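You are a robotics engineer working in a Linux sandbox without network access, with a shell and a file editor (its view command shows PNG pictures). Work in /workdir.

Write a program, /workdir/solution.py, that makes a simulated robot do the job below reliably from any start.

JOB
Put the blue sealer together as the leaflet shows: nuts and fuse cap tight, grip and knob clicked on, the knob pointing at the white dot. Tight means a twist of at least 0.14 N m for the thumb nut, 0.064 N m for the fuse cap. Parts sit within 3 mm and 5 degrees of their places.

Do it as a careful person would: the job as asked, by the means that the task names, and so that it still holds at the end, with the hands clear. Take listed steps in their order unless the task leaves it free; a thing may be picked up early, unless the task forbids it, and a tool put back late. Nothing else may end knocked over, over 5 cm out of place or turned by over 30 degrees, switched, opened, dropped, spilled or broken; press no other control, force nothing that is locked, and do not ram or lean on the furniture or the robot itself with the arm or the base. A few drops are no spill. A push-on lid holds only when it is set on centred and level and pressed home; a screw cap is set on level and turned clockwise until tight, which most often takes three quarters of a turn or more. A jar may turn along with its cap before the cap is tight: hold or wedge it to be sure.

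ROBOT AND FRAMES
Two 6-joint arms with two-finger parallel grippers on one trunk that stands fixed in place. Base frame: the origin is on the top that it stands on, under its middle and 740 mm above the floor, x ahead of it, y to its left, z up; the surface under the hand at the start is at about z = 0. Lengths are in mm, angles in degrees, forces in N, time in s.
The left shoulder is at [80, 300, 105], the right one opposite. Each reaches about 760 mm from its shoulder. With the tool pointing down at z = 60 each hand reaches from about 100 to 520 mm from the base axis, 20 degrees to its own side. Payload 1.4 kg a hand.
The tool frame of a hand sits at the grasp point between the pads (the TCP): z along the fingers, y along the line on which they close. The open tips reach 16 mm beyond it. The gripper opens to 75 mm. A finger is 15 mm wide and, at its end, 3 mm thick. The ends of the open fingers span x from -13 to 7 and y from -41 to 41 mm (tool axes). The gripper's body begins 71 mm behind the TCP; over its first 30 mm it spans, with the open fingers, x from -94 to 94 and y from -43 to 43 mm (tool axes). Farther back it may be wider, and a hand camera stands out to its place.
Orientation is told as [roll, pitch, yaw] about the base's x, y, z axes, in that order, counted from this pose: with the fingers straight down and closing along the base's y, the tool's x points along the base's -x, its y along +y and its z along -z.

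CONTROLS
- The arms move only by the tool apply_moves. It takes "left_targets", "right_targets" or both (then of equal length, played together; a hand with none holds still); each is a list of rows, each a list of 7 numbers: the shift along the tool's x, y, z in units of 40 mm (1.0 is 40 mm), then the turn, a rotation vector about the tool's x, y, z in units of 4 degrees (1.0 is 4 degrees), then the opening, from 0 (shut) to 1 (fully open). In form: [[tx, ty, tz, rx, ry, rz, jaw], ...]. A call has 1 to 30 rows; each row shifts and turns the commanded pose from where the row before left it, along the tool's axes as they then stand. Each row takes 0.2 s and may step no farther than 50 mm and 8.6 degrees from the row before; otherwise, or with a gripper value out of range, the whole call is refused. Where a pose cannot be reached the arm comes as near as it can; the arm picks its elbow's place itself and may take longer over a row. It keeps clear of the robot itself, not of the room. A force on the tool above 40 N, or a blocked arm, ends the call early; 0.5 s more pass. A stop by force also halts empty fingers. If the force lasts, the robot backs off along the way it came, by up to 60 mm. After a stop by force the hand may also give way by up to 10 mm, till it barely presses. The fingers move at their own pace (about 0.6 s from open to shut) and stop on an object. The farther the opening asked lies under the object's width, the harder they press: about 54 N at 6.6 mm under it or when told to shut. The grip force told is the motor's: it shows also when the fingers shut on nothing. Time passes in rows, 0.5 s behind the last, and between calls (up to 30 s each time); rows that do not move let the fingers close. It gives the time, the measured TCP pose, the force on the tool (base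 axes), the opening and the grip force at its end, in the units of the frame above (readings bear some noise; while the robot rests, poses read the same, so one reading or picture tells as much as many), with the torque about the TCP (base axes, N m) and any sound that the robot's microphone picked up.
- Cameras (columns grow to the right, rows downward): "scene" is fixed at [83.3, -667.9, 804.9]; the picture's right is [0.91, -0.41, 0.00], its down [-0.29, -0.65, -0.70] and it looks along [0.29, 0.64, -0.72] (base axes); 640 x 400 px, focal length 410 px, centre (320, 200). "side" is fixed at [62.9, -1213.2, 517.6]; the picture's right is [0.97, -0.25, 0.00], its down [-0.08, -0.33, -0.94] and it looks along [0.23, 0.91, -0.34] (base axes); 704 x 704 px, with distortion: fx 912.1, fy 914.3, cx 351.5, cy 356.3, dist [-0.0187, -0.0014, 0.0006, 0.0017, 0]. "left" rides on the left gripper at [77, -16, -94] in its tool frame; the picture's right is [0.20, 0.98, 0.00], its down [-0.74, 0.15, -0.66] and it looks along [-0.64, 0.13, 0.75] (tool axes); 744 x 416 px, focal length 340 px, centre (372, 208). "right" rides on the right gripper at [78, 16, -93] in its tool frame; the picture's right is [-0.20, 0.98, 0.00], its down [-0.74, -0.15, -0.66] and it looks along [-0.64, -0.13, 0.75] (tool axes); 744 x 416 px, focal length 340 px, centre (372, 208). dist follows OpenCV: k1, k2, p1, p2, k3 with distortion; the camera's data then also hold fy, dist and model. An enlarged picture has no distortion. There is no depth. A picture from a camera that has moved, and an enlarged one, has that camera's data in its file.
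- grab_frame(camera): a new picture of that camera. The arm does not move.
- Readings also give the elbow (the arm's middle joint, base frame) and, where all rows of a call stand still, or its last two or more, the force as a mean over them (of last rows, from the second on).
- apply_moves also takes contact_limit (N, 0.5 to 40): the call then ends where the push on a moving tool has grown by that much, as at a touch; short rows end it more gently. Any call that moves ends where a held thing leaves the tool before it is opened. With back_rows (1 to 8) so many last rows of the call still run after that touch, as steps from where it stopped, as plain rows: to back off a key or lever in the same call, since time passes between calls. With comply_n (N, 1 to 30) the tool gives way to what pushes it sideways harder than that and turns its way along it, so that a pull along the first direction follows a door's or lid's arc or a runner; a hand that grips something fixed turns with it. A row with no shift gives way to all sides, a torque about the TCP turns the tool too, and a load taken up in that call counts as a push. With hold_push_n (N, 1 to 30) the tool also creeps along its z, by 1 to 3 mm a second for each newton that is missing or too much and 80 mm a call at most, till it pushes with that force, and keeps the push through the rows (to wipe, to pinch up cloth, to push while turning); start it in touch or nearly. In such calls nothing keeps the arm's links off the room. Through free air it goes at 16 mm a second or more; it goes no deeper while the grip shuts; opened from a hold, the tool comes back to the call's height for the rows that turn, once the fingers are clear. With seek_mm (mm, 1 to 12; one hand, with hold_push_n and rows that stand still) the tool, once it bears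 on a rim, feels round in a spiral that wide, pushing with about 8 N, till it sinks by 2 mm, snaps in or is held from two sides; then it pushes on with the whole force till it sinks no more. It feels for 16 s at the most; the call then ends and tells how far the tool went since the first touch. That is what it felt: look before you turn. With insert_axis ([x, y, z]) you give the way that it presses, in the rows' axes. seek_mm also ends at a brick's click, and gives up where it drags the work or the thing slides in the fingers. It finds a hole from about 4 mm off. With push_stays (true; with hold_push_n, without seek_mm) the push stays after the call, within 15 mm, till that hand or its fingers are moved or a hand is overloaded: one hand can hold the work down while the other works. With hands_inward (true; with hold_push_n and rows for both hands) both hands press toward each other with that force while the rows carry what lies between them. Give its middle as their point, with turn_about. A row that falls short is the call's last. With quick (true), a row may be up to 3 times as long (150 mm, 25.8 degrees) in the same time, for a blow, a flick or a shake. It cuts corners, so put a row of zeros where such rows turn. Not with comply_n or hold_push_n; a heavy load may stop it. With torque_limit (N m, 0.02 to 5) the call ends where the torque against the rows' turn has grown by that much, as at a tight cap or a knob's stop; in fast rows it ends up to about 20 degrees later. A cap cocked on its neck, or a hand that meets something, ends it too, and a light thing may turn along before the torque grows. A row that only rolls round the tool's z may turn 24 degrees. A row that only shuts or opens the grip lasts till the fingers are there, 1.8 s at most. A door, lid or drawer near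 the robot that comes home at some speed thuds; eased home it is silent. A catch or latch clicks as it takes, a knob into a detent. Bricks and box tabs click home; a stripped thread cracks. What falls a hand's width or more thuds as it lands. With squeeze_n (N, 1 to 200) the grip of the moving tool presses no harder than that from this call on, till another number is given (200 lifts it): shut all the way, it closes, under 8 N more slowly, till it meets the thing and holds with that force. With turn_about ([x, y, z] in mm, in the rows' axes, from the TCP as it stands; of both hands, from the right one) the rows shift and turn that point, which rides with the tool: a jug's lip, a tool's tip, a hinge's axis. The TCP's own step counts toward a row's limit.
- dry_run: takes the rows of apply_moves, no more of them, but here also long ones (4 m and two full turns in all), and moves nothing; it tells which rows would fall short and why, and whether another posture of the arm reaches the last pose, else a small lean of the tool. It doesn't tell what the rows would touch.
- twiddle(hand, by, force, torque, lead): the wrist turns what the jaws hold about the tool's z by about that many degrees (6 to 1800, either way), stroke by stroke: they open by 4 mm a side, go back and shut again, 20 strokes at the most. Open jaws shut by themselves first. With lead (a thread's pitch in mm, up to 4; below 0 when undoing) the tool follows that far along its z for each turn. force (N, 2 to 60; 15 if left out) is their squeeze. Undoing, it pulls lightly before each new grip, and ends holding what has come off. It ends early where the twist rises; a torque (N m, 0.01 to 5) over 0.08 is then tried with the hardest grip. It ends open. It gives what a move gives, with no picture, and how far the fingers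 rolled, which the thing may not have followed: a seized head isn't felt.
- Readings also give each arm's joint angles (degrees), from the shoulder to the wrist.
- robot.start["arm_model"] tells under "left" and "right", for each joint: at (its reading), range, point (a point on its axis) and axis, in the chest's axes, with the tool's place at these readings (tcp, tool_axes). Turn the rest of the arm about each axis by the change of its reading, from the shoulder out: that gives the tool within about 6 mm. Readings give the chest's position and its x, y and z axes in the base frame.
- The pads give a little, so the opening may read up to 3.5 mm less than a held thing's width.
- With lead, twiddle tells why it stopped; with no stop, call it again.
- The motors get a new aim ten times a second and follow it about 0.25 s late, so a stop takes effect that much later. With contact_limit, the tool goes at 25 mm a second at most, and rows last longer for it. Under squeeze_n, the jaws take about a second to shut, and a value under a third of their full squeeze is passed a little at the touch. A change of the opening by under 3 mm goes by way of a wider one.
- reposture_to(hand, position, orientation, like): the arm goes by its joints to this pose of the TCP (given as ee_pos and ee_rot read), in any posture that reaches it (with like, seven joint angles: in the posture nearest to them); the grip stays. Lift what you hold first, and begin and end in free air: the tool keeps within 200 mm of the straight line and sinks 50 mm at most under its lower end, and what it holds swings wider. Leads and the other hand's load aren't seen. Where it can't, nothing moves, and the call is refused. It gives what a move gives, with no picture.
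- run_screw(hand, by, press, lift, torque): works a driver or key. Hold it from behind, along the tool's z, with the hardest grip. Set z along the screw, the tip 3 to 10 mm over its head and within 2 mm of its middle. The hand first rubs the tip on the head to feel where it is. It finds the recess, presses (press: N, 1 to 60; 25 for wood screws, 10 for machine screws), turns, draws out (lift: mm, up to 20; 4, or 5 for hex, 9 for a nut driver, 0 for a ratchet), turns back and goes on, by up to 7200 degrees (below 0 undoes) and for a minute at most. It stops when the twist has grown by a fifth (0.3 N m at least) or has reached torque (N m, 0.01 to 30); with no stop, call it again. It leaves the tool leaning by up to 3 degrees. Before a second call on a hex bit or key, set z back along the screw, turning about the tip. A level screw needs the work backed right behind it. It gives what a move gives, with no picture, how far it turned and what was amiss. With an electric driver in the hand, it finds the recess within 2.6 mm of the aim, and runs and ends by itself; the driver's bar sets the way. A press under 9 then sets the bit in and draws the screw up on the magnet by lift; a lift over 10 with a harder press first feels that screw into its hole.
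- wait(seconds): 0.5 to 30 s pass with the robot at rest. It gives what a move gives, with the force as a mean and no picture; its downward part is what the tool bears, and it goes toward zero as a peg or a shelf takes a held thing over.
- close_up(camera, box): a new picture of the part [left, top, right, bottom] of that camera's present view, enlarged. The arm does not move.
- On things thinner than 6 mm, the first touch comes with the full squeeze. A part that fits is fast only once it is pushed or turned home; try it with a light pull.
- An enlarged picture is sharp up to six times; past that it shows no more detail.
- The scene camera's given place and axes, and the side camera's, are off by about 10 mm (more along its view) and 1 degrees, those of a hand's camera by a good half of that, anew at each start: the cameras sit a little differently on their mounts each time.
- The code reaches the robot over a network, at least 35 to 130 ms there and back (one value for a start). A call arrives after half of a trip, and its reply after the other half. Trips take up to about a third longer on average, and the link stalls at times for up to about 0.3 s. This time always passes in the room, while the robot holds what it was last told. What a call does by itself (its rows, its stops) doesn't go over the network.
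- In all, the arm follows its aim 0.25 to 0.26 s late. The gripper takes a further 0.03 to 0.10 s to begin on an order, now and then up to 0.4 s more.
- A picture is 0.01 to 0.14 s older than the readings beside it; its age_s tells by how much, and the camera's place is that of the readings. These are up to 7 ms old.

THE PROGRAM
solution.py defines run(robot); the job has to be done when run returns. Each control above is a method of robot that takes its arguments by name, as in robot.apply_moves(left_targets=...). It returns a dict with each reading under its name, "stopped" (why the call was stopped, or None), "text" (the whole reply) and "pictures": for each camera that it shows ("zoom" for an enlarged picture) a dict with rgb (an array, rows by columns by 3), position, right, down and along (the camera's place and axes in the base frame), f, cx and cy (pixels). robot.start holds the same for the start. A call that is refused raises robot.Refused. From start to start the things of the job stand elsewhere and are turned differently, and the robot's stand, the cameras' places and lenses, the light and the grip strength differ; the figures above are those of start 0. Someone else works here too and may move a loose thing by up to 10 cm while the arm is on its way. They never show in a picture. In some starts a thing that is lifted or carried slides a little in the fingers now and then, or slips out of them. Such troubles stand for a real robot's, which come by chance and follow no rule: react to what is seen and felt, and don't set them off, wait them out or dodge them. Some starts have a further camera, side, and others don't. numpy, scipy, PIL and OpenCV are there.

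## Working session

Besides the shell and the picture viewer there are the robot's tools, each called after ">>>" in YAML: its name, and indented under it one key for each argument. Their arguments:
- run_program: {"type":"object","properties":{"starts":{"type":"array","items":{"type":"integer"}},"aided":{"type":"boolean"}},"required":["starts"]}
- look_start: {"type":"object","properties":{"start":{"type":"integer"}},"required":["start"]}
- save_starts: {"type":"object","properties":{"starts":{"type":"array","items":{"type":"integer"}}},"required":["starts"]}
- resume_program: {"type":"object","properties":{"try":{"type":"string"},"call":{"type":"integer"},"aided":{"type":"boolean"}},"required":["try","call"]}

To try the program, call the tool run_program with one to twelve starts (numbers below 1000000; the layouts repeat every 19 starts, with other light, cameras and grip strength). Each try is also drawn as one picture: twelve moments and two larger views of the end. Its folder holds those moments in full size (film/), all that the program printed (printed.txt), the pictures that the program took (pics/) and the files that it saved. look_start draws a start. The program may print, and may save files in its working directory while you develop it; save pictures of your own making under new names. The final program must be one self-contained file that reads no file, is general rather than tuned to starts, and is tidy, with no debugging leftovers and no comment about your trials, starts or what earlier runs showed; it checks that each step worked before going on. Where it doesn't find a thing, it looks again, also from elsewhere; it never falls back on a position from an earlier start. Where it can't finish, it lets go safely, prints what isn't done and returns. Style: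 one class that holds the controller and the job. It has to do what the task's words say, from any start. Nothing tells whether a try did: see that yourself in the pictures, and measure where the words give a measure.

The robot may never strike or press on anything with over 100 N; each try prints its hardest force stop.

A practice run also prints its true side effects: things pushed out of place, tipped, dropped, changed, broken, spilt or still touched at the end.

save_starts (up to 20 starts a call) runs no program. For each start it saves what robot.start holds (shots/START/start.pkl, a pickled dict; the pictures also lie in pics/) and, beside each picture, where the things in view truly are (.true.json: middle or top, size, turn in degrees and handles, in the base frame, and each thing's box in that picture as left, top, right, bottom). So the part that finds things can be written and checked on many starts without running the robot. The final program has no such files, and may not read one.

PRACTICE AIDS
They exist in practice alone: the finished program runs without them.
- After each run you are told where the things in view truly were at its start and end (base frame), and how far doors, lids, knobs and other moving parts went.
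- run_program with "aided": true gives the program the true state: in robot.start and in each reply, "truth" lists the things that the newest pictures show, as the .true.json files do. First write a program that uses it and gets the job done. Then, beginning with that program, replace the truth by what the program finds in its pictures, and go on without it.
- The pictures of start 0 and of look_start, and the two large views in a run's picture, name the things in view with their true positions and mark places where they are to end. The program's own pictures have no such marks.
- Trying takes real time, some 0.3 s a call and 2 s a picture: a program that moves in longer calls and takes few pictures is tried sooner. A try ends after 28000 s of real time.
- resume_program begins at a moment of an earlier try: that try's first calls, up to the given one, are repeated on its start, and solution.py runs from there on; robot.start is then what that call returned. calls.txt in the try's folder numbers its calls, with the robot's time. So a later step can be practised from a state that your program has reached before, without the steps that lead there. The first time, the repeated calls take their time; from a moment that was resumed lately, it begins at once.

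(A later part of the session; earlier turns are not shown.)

```bash
cd /workdir/dev; cat /tmp/f3.txt; cat fake.py; cat harness.py; cat drops.py; cat x9.py
```

```text
== insulating bar True 62 7
== heating element True 95 8
FAKE drop thumb nut [-0.9  0.   0.5] [261.  55.   6.]
Setback: the thumb nut slipped out of the left hand
== thumb nut True 206 56
== thumb nut True 274 9
Setback: the strip cover does not sit in the fingers as it should
Setback: the strip cover does not sit in the fingers as it should
Setback: the strip cover does not sit in the fingers as it should
== strip cover False 404 44
== clamp strip True 451 8
== clamp strip True 487 12
== thumb nut True 561 12
== thumb nut True 625 16
== fuse True 656 6
FAKE drop timer knob [0. 0. 1.] [334.  15.   0.]
Setback: the timer knob slipped out of the left hand
Setback: the timer knob was not caught
Setback: the timer knob can't be reached
== timer knob False 1055 242
FAKE drop fuse cap [0. 0. 1.] [183.  28.  -0.]
Setback: the fuse cap slipped out of the left hand
== fuse cap True 1227 61
== pressure arm True 1289 51
"""kinematic stand-in for smoke tests: python fake.py START  (runs /workdir/solution.py)"""
import sys,pickle,runpy,os,numpy as np,cv2
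from scipy.spatial import ConvexHull
sys.path.insert(0,'/workdir/dev')
from lib import *
from p1 import ideal
from u import start,read_joints
COL={'tan':(190,150,100),'grey':(150,150,150),'blue':(30,80,160),'unblue':(90,90,90),'brass':(170,120,30),'red':(170,50,30),'black':(18,18,18),'white':(235,235,230),'any':(190,190,195),None:(30,30,30)}
def faces(b):
    if not hasattr(b,'F'):
        c=b.middle+(b.corners-b.middle)*(b.half/np.maximum(b.half-b.soft,1e-3));H=ConvexHull(c);b.F=(c,H.equations)
    return b.F
DROPS=os.environ.get('DROPS','').split(',')
class Fake:
    class Refused(Exception): pass
    def __init__(s,i):
        s.w=ideal(i);s.start=dict(start(i));s.q={h:read_joints(s.start,h) for h in SIDES};s.aim={h:read_tool(s.start,h) for h in SIDES}
        s.jaw=dict.fromkeys(SIDES,75.);s.held=dict.fromkeys(SIDES);s.t=0;s.rng=np.random.default_rng(i);s.mount=dict(s.w.mount)
    def tool(s,h): return tool_at(ROOTS[h],s.q[h])
    def reply(s,**k):
        r=dict(time=s.t,stopped=None,text='',pictures={})
        for h in SIDES:
            T=s.tool(h);r[h+'_ee_pos']=place_of(T).tolist();r[h+'_ee_rot']=Rotation.from_matrix((T@DOWN)[:3,:3]).as_euler('xyz',degrees=True).tolist()
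            r[h+'_joint angles']=[0]*7;r[h+'_grip_width']=s.jaw[h];r[h+'_grasp_force']=0;r[h+'_wrist_force']=[0,0,0];r[h+'_torque']=[0,0,0]
        return {**r,**k}
    def settle(s,p,tumble=False):
        for k,g in STEPS:
            if k is p.kind and not tumble:
                G=s.w.base@g@k.turns;d=step_between(G,p.pose);j=np.argmin(length(d[:,3:]))
                if length(np.cross(place_of(inverse(s.w.base)@p.pose)-place_of(g),k.way))<4 and length(d[j,:3])<30:
                    p.pose=G[j]
                    if k is FUSE and 0 or k.twist and not getattr(p,'screwed',0): p.pose=s.w.base@shift(z=k.drop)@inverse(s.w.base)@p.pose
                    return
        R=p.kind.rests;r=R[s.rng.integers(len(R))] if tumble else max(R,key=lambda r:r[2,:3]@p.pose[2,:3])
        M=p.pose@inverse(r);p.pose=shift(*p.pose[:2,3])@turn(Z,yaw_of(M))@r
        if tumble: p.pose=shift(*s.rng.normal(size=2)*20)@p.pose;print('FAKE drop',p.kind.name,r[2,:3].round(1),place_of(p.pose).round())
    def apply_moves(s,left_targets=None,right_targets=None,**k):
        for h,rows in (('left',left_targets),('right',right_targets)):
            for r in rows or []:
                st=np.array(r[:6])*[40,40,40,4,4,4]
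                if len(rows)>30 or length(st[:3])>50*(1+2*('quick' in k)) or length(st[3:])>8.6*(1+2*('quick' in k)) or not 0<=r[6]<=1: raise s.Refused('row')
                s.aim[h]=s.aim[h]@nudge(st);low=apply(s.aim[h],grid((-4.7,3.8),(-s.jaw[h]/2-1,s.jaw[h]/2+1),[TIP]))[:,2].min()
                c=joints_for(ROOTS[h],shift(z=max(0,-low))@s.aim[h]);s.t+=.2
                if np.isfinite(c).all(): s.q[h]=np.clip(s.q[h],c-FRICTION,c+FRICTION) if low>0 else c
                T=s.tool(h);j=r[6]*75
                if s.held[h]: s.held[h][0].pose=T@s.held[h][1]
                if s.held[h] and j>s.held[h][2]:
                    if not (s.held[OTHER[h]] and s.held[OTHER[h]][0] is s.held[h][0]): s.settle(s.held[h][0])
                    s.held[h]=None
                if s.held[h] and T[2,3]>70 and s.held[h][0].kind.name in DROPS and s.w.gaps(place_of(T)[None]*[1,1,0],0,s.w.parts,False)[0]>50:
                    DROPS.remove(s.held[h][0].kind.name);s.settle(s.held[h][0],True);s.held[h]=None
                if not s.held[h]:
                    s.jaw[h]=j
                    for p in s.w.parts:
                        L=inverse(p.pose)@T;l=apply(L,[[0,0,14]])[0];G=p.kind.turns[:,None]@p.kind.squared
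                        if not ((l>p.kind.low-4).all() and (l<p.kind.high+4).all()) or j>5: continue
                        d=np.linalg.norm((G-L)[...,:3,:]*[20,20,20,1],axis=(2,3));a,b=np.unravel_index(d.argmin(),d.shape);w=p.kind.widths[b]
                        if w<=s.prev(h):
                            I=between_pads(inverse(T)@p.pose,G[a,b]);s.held[h]=(p,I,w);s.jaw[h]=w-1;p.pose=T@I
                setattr(s,'p'+h,s.jaw[h])
        s.t+=.5;r=s.reply();h='left' if left_targets else 'right'
        if 'torque_limit' in k:
            s.nt=getattr(s,'nt',0)+1
            if s.held[h]: s.held[h][0].screwed=1
            if s.nt%2==0: r['stopped']='the torque grew';s.aim[h]=s.tool(h)
        if s.held[h]:
            p=s.held[h][0];r[h+'_torque']=[0,0,.4]
            if any(kk is p.kind and length(place_of(s.w.base@g)-place_of(p.pose))<2 for kk,g in STEPS): r['heard']='snap'
        return r
    def prev(s,h): return getattr(s,'p'+h,75)
    def reposture_to(s,hand,position,orientation,like):
        s.aim[hand]=read_tool({hand+'_ee_pos':position,hand+'_ee_rot':orientation},hand);return s.reply()
    def wait(s,seconds): return s.reply()
    def grab_frame(s,camera): return s.reply(pictures={camera:s.render(camera,(0,0,744,416))})
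    def close_up(s,camera,box): return s.reply(pictures={'zoom':s.render(camera,box)})
    def render(s,h,box):
        p=s.start['pictures'][h];z=744/(box[2]-box[0]);f=p['f']*z;cx,cy=(p['cx']-box[0])*z,(p['cy']-box[1])*z
        cam=s.tool(h)@s.mount[h];im=np.full((416,744,3),110,np.float32);zb=np.full((416,744),1e9,np.float32)
        things=[(BASE,s.w.base),(hand_bodies(s.jaw[h]),s.tool(h))]+[(b[:1] if b is LEAFLET else b,q) for b,q in s.w.fixtures]+[(q.kind.bodies,q.pose) for q in s.w.parts]+[(WALL,shift(0,s.w.limits[1,1]))]
        for bodies,pose in things:
            L=inverse(cam)@pose;B=inverse(L)
            for b in bodies:
                c,eq=faces(b);P=apply(L,c)
                if P[:,2].max()<5: continue
                uv=P[:,:2]/P[:,2:].clip(1)*f+[cx-.5,cy-.5];lo=np.floor(uv.min(0)).clip(0,[744,416]).astype(int);hi=np.ceil(uv.max(0)+1).clip(0,[744,416]).astype(int)
                if (hi<=lo).any(): continue
                v,u=np.mgrid[lo[1]:hi[1],lo[0]:hi[0]];R=np.float32(np.stack([(u-cx+.5)/f,(v-cy+.5)/f,u*0+1],-1)@B[:3,:3].T);E=np.unique(eq.round(5),axis=0)
                ent=np.zeros(u.shape,np.float32);lea=ent+1e8;sh=ent+1
                for e in E:
                    sl=R@np.float32(e[:3]);cut=np.float32(-(e[:3]@B[:3,3]+e[3]))/np.where(abs(sl)<1e-9,np.float32(1e-9),sl);m=(sl<0)&(cut>ent)
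                    ent=np.where(m,cut,ent);sh=np.where(m,np.float32(.7+.3*(pose[:3,:3]@e[:3])@[.3,.2,.93]),sh);lea=np.where(sl>0,np.minimum(lea,cut),lea)
                Z_=zb[lo[1]:hi[1],lo[0]:hi[0]];m=(ent<lea)&(ent<Z_+.1)&(ent>0);Z_[m]=ent[m]
                col=COL[b.tint if b.half.min()>.1 or b.tint!='any' else bodies[0].tint] if not(b.tint=='any' and b.half.min()<.1 and b.half.max()<5) else (40,40,40)
                im[lo[1]:hi[1],lo[0]:hi[0]][m]=sh[m][:,None]*col
        return dict(rgb=cv2.GaussianBlur(im,(0,0),.7).astype(np.uint8),f=f,cx=cx,cy=cy,position=cam[:3,3],right=cam[:3,0],down=cam[:3,1],along=cam[:3,2])
WALL=[box((0,900),(0,5),(0,300),'black')]
if __name__=='__main__':
    F=Fake(int(sys.argv[1]));os.makedirs('/tmp/fake'+sys.argv[1],exist_ok=True);os.chdir('/tmp/fake'+sys.argv[1]);M=runpy.run_path('/workdir/solution.py');G=M['run'].__globals__
    def cached(s):
        for hand in SIDES: s.park(hand) if s.play(hand,[shift(z=25)@s.aim[hand]]) is None else 0
        s.number=int(sys.argv[1]);s.base,s.limits=F.w.base,F.w.limits;s.fixtures=[(G['LEAFLET'] if b is LEAFLET else G['BOARD'],p) for b,p in F.w.fixtures];s.first_mount=dict(s.mount)
        for p,q in zip(s.parts,F.w.parts): p.pose=q.pose
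        s.first_places=[(p.kind,p.middle()) for p in s.parts];s.sweep(s.survey_views,s.work_area(),2)
    if len(sys.argv)<3: G['cached']=cached
    M['run'](F)
import pickle, time, traceback
np.set_printoptions(precision=1, suppress=True, linewidth=170)
class Tap:
    def __init__(s, robot): s.robot = robot; s.start = robot.start; s.Refused = robot.Refused; s.n = 0; s.log = []; s.spent = {}
    def __getattr__(s, name):
        def f(**k):
            t = time.time(); r = getattr(s.robot, name)(**k); s.n += 1
            s.spent[name] = s.spent.get(name, 0) + time.time() - t
            s.log.append((name, k, {a: b for a, b in r.items() if a not in ('pictures',)}))
            return r
        return f
def packed(v):
    w = SimpleNamespace(**vars(v))
    if w.rgb.ndim == 3: w.rgb = cv2.imencode('.jpg', v.rgb, [cv2.IMWRITE_JPEG_QUALITY, 96, cv2.IMWRITE_JPEG_SAMPLING_FACTOR, cv2.IMWRITE_JPEG_SAMPLING_FACTOR_444])[1]
    return w
class Dev(SealerAssembly):
    views = []; notes = []
    def look(s, *a, **k):
        v = super().look(*a, **k); s.views.append(v); v.n = s.robot.n
        if len(s.views) > 9 and not any(s.views[-9] is w for w in s.survey_views): s.views[-9] = packed(s.views[-9])
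        return v
    def note(s, *w): s.notes.append((s.robot.n, s.reply['time'], *w))
    def dump(s):
        out = [packed(v) for v in s.views]
        pickle.dump(dict(notes=s.notes, fixtures=s.fixtures, limits=s.limits, parts=[(p.kind.name, p.pose) for p in s.parts], views=out, log=s.robot.log, offsets=s.offsets, roots=s.roots, mount=s.mount, base=s.base, start={k: v for k, v in s.robot.start.items()}), open('dev.pkl', 'wb'))
SHARED = {k.name: k for k, _ in STEPS} | dict(BOARD=BOARD, LEAFLET=LEAFLET)
class Pk(pickle.Pickler):
    def persistent_id(s, o): return next((n for n, k in SHARED.items() if k is o), None)
class Un(pickle.Unpickler):
    def persistent_load(s, n): return SHARED[n]
def checkpoint(s, **more):
    d = {k: v for k, v in vars(s).items() if k not in ('robot', 'survey_views', 'parts', 'load')}
    d['parts'] = [vars(p) for p in s.parts]; d['load'] = {h: None if p is None else s.parts.index(p) for h, p in s.load.items()}
    d['reply'] = {k: v for k, v in s.reply.items() if k != 'pictures'}
    Pk(open(f'state{s.robot.n}.pkl', 'wb')).dump((d, {**s.robot.start, 'pictures': {h: s.robot.start['pictures'][h] for h in SIDES}}, more, s.robot.n)); s.note('checkpoint', s.robot.n)
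def restore(robot):
    import glob
    for f in sorted(glob.glob('/workdir/runs/*/state*.pkl'))[::-1]:
        d, start, more, n = Un(open(f, 'rb')).load()
        if all(abs(np.subtract(d['reply'][h + '_ee_pos'], robot.start[h + '_ee_pos'])).max() < 6 for h in SIDES) and abs(d['reply']['time'] - robot.start['time']) < 20: break
    else: raise SystemError('no state')
    tap = Tap(robot); tap.start = start; tap.n = n; s = Dev(tap); vars(s).update(d); s.parts = [Part(**p) for p in d['parts']]
    s.load = {h: None if i is None else s.parts[i] for h, i in d['load'].items()}; s.more = more; s.reply = robot.start; return s
def run(robot):
    s = restore(robot) if robot.start['time'] > 1 else Dev(Tap(robot)); t = time.time()
    try: experiment(s)
    except Exception: traceback.print_exc()
    print('sim', round(s.reply['time']), 'cpu', round(time.process_time()), 'real', round(time.time() - t), {k: round(v) for k, v in s.robot.spent.items()}, 'calls', s.robot.n)
    s.dump()
def cached(s):
    import glob
    for f in sorted(glob.glob('/workdir/dev/cache/*.pkl')):
        D = pickle.load(open(f, 'rb'))
        if D['key'] == list(s.robot.start['left_ee_pos']) + list(s.robot.start['right_ee_pos']): break
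    else:
        s.number = -1; s.calibrate(); s.survey(); return
    s.number = int(f.split('/')[-1][:-4])
    for hand in SIDES: s.play(hand, [shift(z=25) @ s.aim[hand]]); s.park(hand)
    s.offsets, s.mount, s.roots, s.base, s.limits = D['offsets'], D['mount'], D['roots'], D['base'], D['limits']; s.limits[0, 2] = 0
    s.fixtures = [({2: LEAFLET, 6: BOARD}[n], p) for n, p in D['fixtures']]; s.first_mount = dict(s.mount)
    for p, (n, pose) in zip(s.parts, D['parts']): p.pose = pose
def dropping(s, plan):
    """plan: {step index: 't' or 'b'}; the load is let fall on the way once"""
    insert = s.insert; rng = np.random.default_rng(s.number + 100)
    def f(hand, goal):
        where = plan.pop(s.step, None)
        if where:
            part = s.load[hand]; there = s.tool_for(hand, goal, 0)
            for _ in range(300):
                if where == 'b': t = shift(*rng.normal(size=2) * 14, part.kind.entry + rng.uniform(8, 30)) @ there
                else:
                    t = s.tool(hand).copy(); t[:3, 3] += np.r_[(place_of(there) - place_of(t))[:2] * rng.uniform(0, .7) + rng.normal(size=2) * 25, rng.uniform(15, 60)]
                    if s.gaps(place_of(t)[None] * [1, 1, 0], 0, s.parts, False)[0] < 10: continue
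                t = t @ nudge([0, 0, 0, *rng.normal(size=3) * (5 if where == 'b' else 16)]); j = joints_for(s.roots[hand], t)
                if s.leeway(hand, j) > 6 and s.clearance(hand, j, s.opening(hand) + 10, s.load_balls(hand))[0] > 5: break
            s.go(hand, j); w = s.opening(hand); s.grip(hand, w + 12); s.note('dropped', part.kind.name, where, place_of(s.tool(hand))); s.grip(hand, 0)
        return insert(hand, goal)
    s.insert = f
class Enough(Exception): pass
def steps(s, which, tries=4, most=280):
    look = s.look
    def f(*a, **k):
        if s.reply['time'] > s.until: raise Enough
        return look(*a, **k)
    s.look = f
    for s.step in which:
        kind, goal = STEPS[s.step]; t = time.process_time(); s.until = s.reply['time'] + most
        try: ok = s.persist(lambda: (s.install(kind, goal), s.set_done(s.done + [s.step])), tries)
        except Enough: ok = None
        except Exception: traceback.print_exc(); ok = None
        print('==', kind.name, ok, round(s.reply['time']), round(time.process_time() - t), flush=True)
        s.until = 1e9; s.note('done', kind.name, ok)
        if not ok: s.setbacks = 0; s.persist(s.recover, 1)
import os
def experiment(s):
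    cached(s)
    pass
    steps(s, eval(os.environ.get('STEPS','range(15)')), 3, 1e8)
    s.persist(s.clear_away, 2)
```

```bash
cd /workdir/src; sed -n 276,302p d_job.py; cat e_find.py
```

```text
        if not within.any():
            raise Setback("a pose is out of reach")
        return joints[within.argmax()]

    def lead(self, hand, postures, **options):
        """Leads the arm through postures, each joint aimed ahead by as much as sag and friction hold it back.
        Tells why it was stopped, if it was."""
        aims, trailing, heading = [], self.joints(hand), np.zeros(6)
        for posture in postures:
            moved = abs(posture - trailing) > 0.08
            heading, trailing = np.where(moved, np.sign(posture - trailing), heading), np.where(moved, posture, trailing)
            aims.append(posture + self.sag[hand] + FRICTION * heading - self.offsets[hand])
        return self.play(hand, tool_at(ROOTS[hand], np.clip(aims, LOWEST, HIGHEST)), **options)

    def steer(self, hand, postures, **options):
        stopped = self.lead(hand, postures, **options)
        if stopped:
            raise Setback(f"the {hand} arm was stopped: {stopped}")

    def glide(self, hand, *tools, pace=4.0):
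        """Moves the tool on straight lines through poses, by `pace` mm or degrees a row."""
        path = [self.tool(hand)]
        for tool in tools:
            step = step_between(path[-1], tool)
            count = int(max(length(step[:3]), length(step[3:])) / pace) + 1
            path += list(path[-1] @ nudge(np.outer(np.arange(1, count + 1) / count, step)))
        self.steer(hand, [self.posture(hand, tool) for tool in path[1:]])

    # -------- finding things

    def screened(self, views, without=(), model=None):
        """The views, with all known things but some counted as blocking the sight."""
        things = [(bodies[bodies is BOARD:2], pose, 2.0) for bodies, pose in self.things(without) if bodies[0] is not (model or [None])[0]]
        return [altered(view, blockers=view.blockers + things) for view in views]

    def find_leaflet(self, views):
        found = []
        for y in (-100, 0, 100):
            foot = shift(self.base[0, 3] + 110, self.base[1, 3] + y)
            x, y, yaw = grid(spaced(96, 12), spaced(60, 12), spaced(9, 3)).T
            steps = step_between(foot @ LEANING, shift(x, y) @ foot @ turn(Z, yaw) @ LEANING)
            found.append(search(views, LEAFLET[:1], foot @ LEANING, steps, 6))
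        pose, score = fit(views, LEAFLET[:1], max(found, key=lambda result: result[1])[0], (9, 9, 3, 0.2, 0.2, 3), 14)
        return pose if score > 0.45 else None

    def find_wall(self, views):
        """How far to the left the table ends at the wall, or None."""
        first = self.base[1, 3] + 200
        flats = flattened(views, ((60, 660), (first, first + 400)), 0, 2)
        lines = -sum(edge_field(logs, TINTS["any"], 1) * share for logs, share in flats).real.mean(1)
        return first + 2 * np.argmax(lines > 0.9 * lines.max()) if lines.max() > 0.25 else None

    def spot(self, views, bodies, rest, period, area):
        """The poses and scores of what looks like a model that rests on the table, the best first."""
        radius = length(corners_of(bodies)[:, :2]).max()
        guesses = [guess for guess, _ in scan(views, bodies, rest, area, period, 6 if radius > 90 else 30)]
        if period == 360 and radius > 90:
            guesses += [guess @ turn(Z, 180) for guess in guesses]
        yaws = spaced(300 / radius * (radius > 30), 150 / radius)
        x, y, yaw = grid(spaced(7.5, 1.5), spaced(7.5, 1.5), yaws).T
        steps = step_between(rest, shift(x, y) @ turn(Z, yaw) @ rest)

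        def mean(sightings):
            scores = sorted(score for score, _, _ in sightings)[-2:]
            return np.mean(scores) * (0.8 + 0.1 * len(scores)) if scores else 0

        def sighting(view, guess):
            guess = pointed(view, guess) if bodies is KNOB.bodies and guess[Z, Z] > 0.9 else guess
            pose = fit([view], bodies, guess, (3, 3, 0.3, 0.3, 0.3, 4), 3, axes=SAME)[0]
            return likeness(view, bodies, pose), pose, view

        found = [[(*search([view], bodies, guess, steps, 1.1)[::-1], view) for view in best_views(views, bodies, guess, 3)] for guess in guesses]
        found = [[sighting(view, guess) for _, guess, view in sightings] for sightings in sorted(found, key=mean)[-12:] if sightings]
        return [(max(sightings, key=lambda seen: seen[0])[1], mean(sightings)) for sightings in sorted(found, key=mean)[::-1]]

    @property
    def board(self):
        return next((pose for bodies, pose in self.fixtures if bodies is BOARD), None)

    def work_area(self):
        return np.array([(15, self.limits[1, 0] - 20), (self.base[1, 3] - 480, self.limits[1, 1])])

    def doubts(self, kind, pose):
        """How often a close look has shown no such part at this place."""
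        return sum(other is kind and length(apply(pose, kind.middle)[0] - place) < 15 for other, place in self.mistakes)

    def familiar(self, kind, pose):
        """How much a place looked like a part even before anything was moved, though none was found there."""
        if any(other is kind and length(apply(pose, kind.middle)[0] - place) < 25 + kind.high[X] for other, place in self.first_places):
            return 0
        views = best_views(self.survey_views, kind.bodies, pose, 2)
        return max([0.25] + [self.refind(view, Part(kind, pose), [7])[1] for view in views]) - 0.25

    def fitted_at(self, kind, pose):
        """Whether a like part has been fitted at about this place."""
        middle = apply(inverse(self.base) @ pose, kind.middle)[0]
        return any(other is kind and length(middle - apply(goal, kind.middle)[0]) < 22 for other, goal in self.fitted())

    def vacant(self, kind, pose):
        """Whether a part could lie there. The element's middle, the fuse's foot and the cover's inside may be taken up."""
        probes = kind.balls[[0, -1] if kind is ELEMENT else [-1] if kind is FUSE else slice(None), :3] + 7 * UP * (kind is COVER)
        return self.gaps(apply(pose, probes), 0, floor=False).min() > (-2 if self.first_places else 2) and not self.fitted_at(kind, pose)

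    def finds_of(self, views, kind, area, fallen=False, moved=False):
        """What looks like a part that may have `fallen` onto other things, and that may be known to have `moved`."""
        seen, levels = self.screened(views), [(0, area)]
        if self.board is not None and (fallen or kind in (PIN, ELEMENT, FUSE)):
            levels.append((14 if kind is ELEMENT else 8, np.transpose(extent(BOARD, self.board))[:2]))
        if fallen:
            levels += [(level, np.transpose(extent(BASE, self.base))[:2] + [-margin, margin])
                       for level, margin in [(BASE_HEIGHT, 15), (BASE_HEIGHT + 14, 15)] + [(BASE_HEIGHT / 2, 70)] * kind.long]
        found = [result for rest in kind.rests[:None if fallen else 1] for level, where in levels
                 for result in self.spot(seen, kind.bodies, shift(z=level) @ rest, kind.period if abs(rest[Z, Z]) > 0.9 else 360, where)]

        def doubt(pose):
            next_door = np.interp(self.base[Y, 3] - pose[Y, 3], [415, 455], [0, 0.2])
            return 0.15 * min(self.doubts(kind, pose), 2) + next_door + (self.familiar(kind, pose) if moved else 0)

        return [Find(kind, pose, apply(pose, kind.middle)[0], score, doubt(pose), fallen, score > 0.85)
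                for pose, score in found if score > 0.3 and self.vacant(kind, pose)]

    def allot(self, finds, parts, least):
        """Gives some parts the most promising finds and tells which. The cap comes late, for the pin's head looks like it."""
        pairs = []
        for part in parts:
            part.pose, part.score = None, 0.0
        for find in sorted(finds, key=lambda find: 0.25 * (find.kind is CAP) - find.promise()):
            part = next((part for part in parts if part.kind is find.kind and part.pose is None), None)
            if part is not None and find.score > 0.3 and find.promise() > least and self.vacant(find.kind, find.pose):
                part.pose, part.score, part.fallen = find.pose, find.score, find.fallen
                pairs.append((part, find))
        return pairs

    def sift(self, finds, parts, least):
        """Gives some parts the best finds, after a close look at those that leave a doubt."""
        for _ in range(3 * len(parts)):
            fresh = [find for find in finds if find.checked or not any(other.settles(find) for other in finds)]
            doubtful = [(part, find) for part, find in self.allot(fresh, parts, least) if not find.checked]
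            if not doubtful:
                break
            part, find = min(doubtful, key=lambda pair: pair[1].place[Y])
            first, find.score, find.checked = find.score, 0.0, True
            with suppress(Setback):
                find.pose, score = self.look_closely(part, self.nearest(find.place))
                find.score = score + max(first - score, 0) / 3
            self.note("checked", find.kind.name, first, find.score, find.doubt, find.place, apply(find.pose, find.kind.middle)[0])
        for _, find in self.allot([find for find in finds if find.checked], parts, least):
            self.note(find.kind.name, find.place, find.score, find.pose[Z, :3])

    def look_round(self, hand, cells, unseen):
        """Takes a picture of those cells of the table that have been seen least."""
        self.park(OTHER[hand])
        self.go(hand, self.vantage(hand, cells, (260, 400), unseen + 1e-6)[0])
        return self.look(hand)

    def coverage(self, views, cells):
        """For each cell of the table, how much is left to be seen of it (1: all)."""
        unseen = 1.0 * (self.gaps(cells + 25 * UP, 0, self.parts, floor=False) > 0)
        for view in self.screened(views, self.parts):
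            sight = place_of(view.camera) - cells
            seen = np.min([in_sight(view, cells + corner) for corner in grid([-15, 15], [-15, 15], [12])], 0)
            unseen *= 1 - 0.8 * seen * ((unit(sight)[:, 2] - 0.4) / 0.4).clip(0, 1) * (400 / length(sight)).clip(0, 1) ** 2
        return unseen

    def sweep(self, views, area, count):
        """Adds pictures of a part of the table, about `count` with each hand."""
        cells = grid(*(np.arange(low + 20, high - 10, 25) for low, high in area), [0])
        cells[(self.gaps(cells + 25 * UP, 0, self.parts, floor=False) < 0) & (length(cells - place_of(self.base)) < 185), Z] = BASE_HEIGHT
        for hand in sorted(SIDES, key=lambda hand: abs(self.joints(hand) - PARKED).max() < 8):
            mine = cells[:, 1] * SIDES[hand] > -60
            for _ in range(round(2 * count * mine.mean())):
                views.append(self.look_round(hand, cells[mine], self.coverage(views, cells[mine]) ** 2))

    def find_room(self, views):
        """Finds the leaflet, the wall and the board."""
        self.fixtures, self.limits[:, 1] = [], (-600, max(self.limits[1, 1], self.base[1, 3] + 300))
        for _ in range(4):
            leaflet, wall = self.find_leaflet(self.screened(views)), self.find_wall(self.screened(views))
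            if leaflet is not None and wall is not None:
                break
            self.sweep(views, self.work_area() + [(0, 0), (300, 150)], 1)
        else:
            raise Setback("the leaflet or the wall was not found")
        self.fixtures.append((LEAFLET, leaflet))
        self.limits[1, :2] = leaflet[0, 3] + 200, wall
        for count in (4, 2, 2):
            self.sweep(views, self.work_area(), count)
            boards = self.spot(self.screened(views), BOARD, SAME, 360, self.work_area())
            if boards and boards[0][1] > 0.38:
                self.fixtures.append((BOARD, boards[0][0]))
                break

    def survey(self):
        """Finds what stands in the room, and the parts. The fuse stands in a socket of the board."""
        views, finds, loose = self.survey_views, [], [part for part in self.parts if part.kind is not FUSE]
        self.allot([], loose, 0)
        self.find_room(views)
        self.limits[0, Z] = 40
        for count in (0, 2, 2):
            unsure = {part.kind.name: part.kind for part in loose if part.score < 0.6}
            if not unsure:
                break
            self.allot([], loose, 0)
            self.sweep(views, self.work_area(), count)
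            for kind in unsure.values():
                finds += self.finds_of(views, kind, self.work_area())
            self.sift(finds, loose, 0.45)
            self.recalibrate(views)
        if self.board is not None:
            next(part for part in self.parts if part.kind is FUSE).pose = self.board @ shift(-60, -30, 8)
        self.limits[0, Z] = 0
        self.first_places = [(part.kind, part.middle()) for part in self.parts if part.pose is not None]

    def refind(self, view, part, reaches):
        """The pose of a part that lies near where it was, and how well the picture shows it. While that is poor,
        the search goes on with the next of its `reaches`."""
        kind, best = part.kind, (part.pose, -np.inf)
        view, = self.screened([view], [part])
        pixel = fineness(view, part.pose)
        for reach in reaches:
            pose = part.pose
            for size in (reach / 6, reach / 18):
                shifts, turns = grid(spaced(6.1 * size, size), spaced(6.1 * size, size), [0]), np.outer(spaced(4.1 * size * kind.long, size), UP)
                pose = jostled([view], kind, pose, 0.6 * size * pixel, shifts, turns)[0]
            pose = pointed(view, pose) if kind is KNOB and pose[Z, Z] > 0.9 else pose
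            pose = fit([view], kind.bodies, pose, (3, 3, 0.3, 0.4, 0.4, 4), max(4, 1.2 * pixel), axes=SAME)[0]
            score = likeness(view, kind.bodies, pose)
            best = (pose, score) if score > best[1] + 0.15 else best
            if best[1] > 0.65:
                break
        return best

    def look_closely(self, part, hand):
        """The pose of a part and how well a close look shows it; if it has fallen, it is also seen from aside."""
        kind = part.kind
        points = apply(part.pose, grid(*np.linspace(kind.low - 6, kind.high + 6, 3).T))
        framed = points + (25 if part.fallen else 12) * unit(points - points.mean(0))
        self.park(OTHER[hand])
        self.jaw[hand] = FULL_OPENING
        self.go(hand, self.vantage(hand, points, (190, 270))[0])
        views = [self.look(hand, framed)]
        if part.fallen:
            self.go(hand, self.vantage(hand, points, (190, 300), crossing=[unit(place_of(views[0].camera) - part.middle())])[0])
            views.append(self.look(hand, framed))
            self.note("guess", kind.name, part.pose, [v.n for v in views], self.base)
            found = [identify(self.screened(views, [part]), kind, part.pose)]
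        else:
            found = [self.refind(views[0], part, [12, 24])]
            if kind is LEVER:
                part.pose = part.pose @ turn(Z, 180)
                found.append(self.refind(views[0], part, [12, 24]))
        part.pose, score = max(found, key=lambda result: result[1])
        self.note("examined", kind.name, [result[1] for result in found], [v.n for v in views], part.pose, part.middle(), part.pose[Z, :3])
        return part.pose, score

    def examine(self, part, hand):
        """Makes sure that a part is where it is thought to be, and of how it lies."""
        kind, (pose, score) = part.kind, self.look_closely(part, hand)
        in_socket = kind is FUSE and not part.fallen and self.setbacks < 2
        if in_socket or score > min(0.42 if part.fallen else 0.35, 0.7 * part.score) and not self.fitted_at(kind, pose):
            part.false_finds = 0
            return True
        self.mistakes.append((kind, part.middle()))
        part.false_finds += 1
        part.lose(fallen=part.false_finds > 1)
        return False

    def locate(self, kind):
        """The loose parts of a kind. One that is missing is looked for where it was lost and, if need be, everywhere."""
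        parts, views, finds = [part for part in self.parts if part.kind is kind], [], []
        stages = ((130, 0.6), (160, 0.52), (250, 0.45), (900, 0.42), (900, 0.33), (900, 0.1))
        for reach, least in stages[max(part.false_finds for part in parts) % 4:]:
            missing = [part for part in parts if part.pose is None]
            lost = [part for part in missing if part.lost_at is not None]
            if len(missing) < len(parts) and (reach > 250 or not lost):
                break
            area = self.work_area()
            if lost:
                area = (lost[0].lost_at[:2, None] + [-reach, reach]).clip(area[:, :1], area[:, 1:])
            self.jaw = dict.fromkeys(SIDES, FULL_OPENING)
            self.sweep(views, area, 1 + reach // 250)
            moved = any(reach <= 250 or part.grasp is not None for part in lost)
            finds += self.finds_of(views, kind, area, any(part.fallen for part in missing), moved)
            self.sift(finds, missing, least)
            for part in lost:
                part.fallen |= part.pose is None
        if all(part.pose is None for part in parts):
            raise Setback(f"the {kind.name} was not found")
        return [part for part in parts if part.pose is not None]
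```

```bash
cd /workdir/src; cat f_plan.py
```

```text
    # -------- planning

    def toil(self, hand, tools, lift):
        """How hard it is for a hand to be at each of some poses and to lift from there."""
        toil = strain(hand, tools)
        steep = np.isfinite(toil)
        tools = tools[steep]
        joints = joints_for(self.roots[hand], tools)
        leeway = np.min([self.leeway(hand, joints), self.leeway(hand, joints_for(self.roots[hand], shift(*lift) @ tools))]
                        + [abs(joints - posture).max(1) - 8 for posture in self.refused[hand]], 0)
        toil[steep] += np.where(leeway > 4, (1 - leeway / 20).clip(0) ** 2 + (joints[:, 5] / 150) ** 2, np.inf)
        return toil

    def rate(self, hand, tools, extra, openings, lifts, part):
        """The costs of some poses of the tool, if the hand keeps clear of all but a part after each of the lifts.
        Only the most promising are worked out. After setbacks chance has a say, so that other ways are tried."""
        toil = self.toil(hand, tools, lifts[-1]) + extra + self.random.random(tools.shape[:-2]) * min(self.setbacks / 2, 2)
        costs, ranked = np.full(toil.shape, np.inf), np.argsort(toil, axis=None)[:np.isfinite(toil).sum()]
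        for first in range(0, len(ranked), 400):
            some = np.unravel_index(ranked[first:first + 400], toil.shape)
            clear = np.min([self.clearance(hand, joints_for(self.roots[hand], shift(*lift) @ tools[some]),
                                           np.broadcast_to(openings, toil.shape)[some], (), [part], PARKED) for lift in lifts], 0)
            costs[some] = toil[some] + np.where(clear > 0.3, 2 / clear.clip(1), np.inf)
            if np.isfinite(costs).sum() > 100:
                break
        return costs

    def options(self, hand, part, pose, lifts, room, extra=0.0):
        """For each grasp, the cost at the best of a part's like poses, with `room` beside the part, and that pose."""
        kind = part.kind
        poses = pose @ kind.turns
        costs = self.rate(hand, poses[:, None] @ kind.grasps, kind.awkward / 2 + extra, kind.widths + 2 * room, lifts, part)
        return costs.min(0), poses[costs.argmin(0)]

    def taking(self, hand, part, pose):
        return self.options(hand, part, pose, np.outer([0, 20], UP), 4)

    def fitting(self, hand, part, goal):
        """The options at a part's goal. The hand's camera has to see the base there, so it should not face away from it.
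        On the palm grip the pads should close across the pressure arm, for then they tell exactly where its end is."""
        kind, tools = part.kind, (goal @ part.kind.turns)[:, None] @ part.kind.grasps
        blind = ((tools[..., :3, X] * (BASE_TOP.mean(0) - place_of(tools))).sum(-1) / 90).clip(0)
        blind = 3 * (1 + tools[..., X, X]) if kind is GRIP else blind
        lifts = np.outer([kind.drop, kind.entry + 8], self.base[:3, :3] @ kind.way)
        return self.options(hand, part, self.base @ goal, lifts, 2, np.where(kind.rough, np.inf, blind))

    def free_spots(self, part, rest):
        """Places on the table, each with a turn, where a part may lie in a rest well clear of all else."""
        kind, middle = part.kind, 0.6 * self.base[1, 3]
        x, y, yaw = self.random.uniform((130, middle - 300, 0), (480, middle + 300, 360), (700, 3)).T
        spots = shift(x, y) @ turn(Z, yaw)
        gaps = self.gaps(apply(spots @ rest, kind.balls[:, :3]), kind.balls[:, 3], [part], floor=False).min(1)
        return spots[(gaps > 22) & (y > self.base[1, 3] - 330)][:200]

    def via_table(self, part, released, rest, before, after):
        """For the best few spots, the options of letting a part go there so that it comes to a rest, and the cost of
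        going on from there. `before` and `after` tell what each grasp costs each hand before and after."""
        kind, spots = part.kind, self.free_spots(part, rest)

        def roughly(pose, costs):
            tools, totals = (pose @ kind.turns)[:, None] @ kind.grasps, []
            for hand in SIDES:
                best = np.unravel_index(np.argsort(strain(hand, tools) + costs[hand], axis=None)[:200], tools.shape[:2])
                totals.append((self.toil(hand, spots[:, None] @ tools[best], 20 * UP) + costs[hand][best[1]]).min(1))
            return np.min(totals, 0)

        there = roughly(released, before)
        for spot in spots[np.argsort(there + roughly(rest, after).clip(0, 30))[:min(5, np.isfinite(there).sum())]]:
            puts = {hand: self.taking(hand, part, spot @ released) for hand in SIDES}
            takes = puts if np.allclose(released, rest) else {hand: self.taking(hand, part, spot @ rest) for hand in SIDES}
            yield puts, min(30, *((takes[hand][0] + after[hand]).min() for hand in SIDES))

    def meeting(self, hand, part, grasp, other):
        """A low posture in which a hand holds a part by one grasp so that the other hand can take it by another."""
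        kind, poses = part.kind, shift(*self.random.uniform((170, -220, 70), (450, 220, 240), (12000, 3)).T)
        poses[:, :3, :3] = Rotation.from_quat(self.random.normal(size=(len(poses), 4))).as_matrix()
        postures = {who: np.array([joints_for(self.roots[who], poses @ tool @ shift(z=-back)) for back in (0, 55)])
                    for who, tool in ((hand, grasp), (OTHER[hand], other))}
        leeway = np.min([self.leeway(who, joints).min(0) for who, joints in postures.items()], 0)
        over_base = self.gaps(place_of(poses) * [1, 1, 0], 0, self.parts, floor=False) < 60
        load = np.c_[apply(inverse(grasp), kind.balls[:, :3]), kind.balls[:, 3]]
        for i in np.argsort(np.where(leeway > 10, poses[:, Z, 3] - 3 * leeway.clip(0, 25) + 50 * over_base, np.inf))[:min(60, (leeway > 10).sum())]:
            arms = [arm_balls(who, self.roots[who], joints[:1, i], kind.width + 10) for who, joints in postures.items()]
            if apart(*arms[0], arms[1][0][0], arms[1][1])[0] > -1 and all(
                    self.clearance(who, joints[:, i], FULL_OPENING, load if who == hand else (), [part], PARKED).min() > 18
                    for who, joints in postures.items()):
                return postures[hand][0, i]
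        return None

    def handover(self, hand, part, costs, onward):
        """The best way for a hand to take a part and pass it to the other, given what each grasp costs either."""
        kind, pairs = part.kind, []
        turned, second = grid(range(len(kind.turns)), np.flatnonzero(np.isfinite(onward))).astype(int).T
        others = kind.turns[turned] @ kind.grasps[second]
        middles, radii = hand_balls(OTHER[hand], kind.widths[second] + 12)
        for first in np.argsort(costs)[:min(16, np.isfinite(costs).sum())]:
            mine, sizes = hand_balls(hand, kind.widths[first] + 8)
            room = apart(apply(others, middles), radii, apply(kind.squared[first], mine), sizes)
            total = costs[first] + onward[second] + np.where(room > 0.5, 8 / room.clip(1), np.inf)
            pairs += [(total[i], first, i) for i in np.argsort(total)[:3] if np.isfinite(total[i])]
        for cost, first, i in sorted(pairs)[:12]:
            posture = self.meeting(hand, part, kind.squared[first], others[i])
            if posture is not None:
                return SimpleNamespace(cost=cost, grasp=first, posture=posture, turned=kind.turns[turned[i]], second=second[i])
        return None

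    def plan(self, parts, goal):
        """Which of some like parts to take next, with which hand and grasp, and where to put it: at its goal or,
        where a new grasp does better, on the table or into the other hand. A round part that has toppled is
        stood up by tilting the hand, in stages if need be. None if there is no way."""
        kind, plans = parts[0].kind, []
        fits = {hand: self.fitting(hand, parts[0], goal) for hand in SIDES}
        takes = {(part, hand): self.taking(hand, part, part.pose) for part in parts for hand in SIDES}
        toppled = [part for part in parts if part.pose[Z, :3] @ kind.rests[0][Z, :3] < 0.6]
        unsure = toppled if kind is KNOB else []

        def consider(puts, extra, final):
            for (part, hand), (costs, poses) in takes.items():
                total = costs + puts[hand][0] + (np.inf if final and part in unsure else extra)
                best = total.argmin()
                plans.append(SimpleNamespace(cost=total[best], part=part, hand=hand, grasp=best, start=poses[best],
                                             end=puts[hand][1][best], final=final, passing=None))

        consider(fits, 0, True)
        before = {hand: np.min([takes[part, hand][0] for part in parts], 0) for hand in SIDES}
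        after = {hand: costs for hand, (costs, _) in fits.items()}
        for released, rest, cost in kind.stopovers[:None if toppled else 1]:
            if min(plan.cost for plan in plans) > cost + 2.5:
                for puts, onward in self.via_table(parts[0], released, rest, before, after):
                    consider(puts, cost + onward, False)
            tools = (released @ kind.turns)[:, None] @ kind.grasps
            after = {hand: np.minimum(after[hand], 15 + strain(hand, tools).min(0)) for hand in SIDES} if kind is not FUSE else after
        for (part, hand), (costs, poses) in takes.items():
            if kind.long and part in toppled and min(plan.cost for plan in plans) > costs.min() + 9:
                onward, ends = fits[OTHER[hand]]
                spare = np.where(kind.rough, np.inf, 6 + kind.awkward + 3 * (1 + kind.grasps[:, Z, Z]))
                passing = None if kind is PIN else self.handover(hand, part, costs, np.minimum(onward, spare))
                if passing is not None:
                    plans.append(SimpleNamespace(
                        cost=passing.cost + 6, part=part, hand=hand, grasp=passing.grasp, start=poses[passing.grasp],
                        end=ends[passing.second], final=np.isfinite(onward[passing.second]), passing=passing))
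        return min((plan for plan in plans if np.isfinite(plan.cost)), key=lambda plan: plan.cost, default=None)
```

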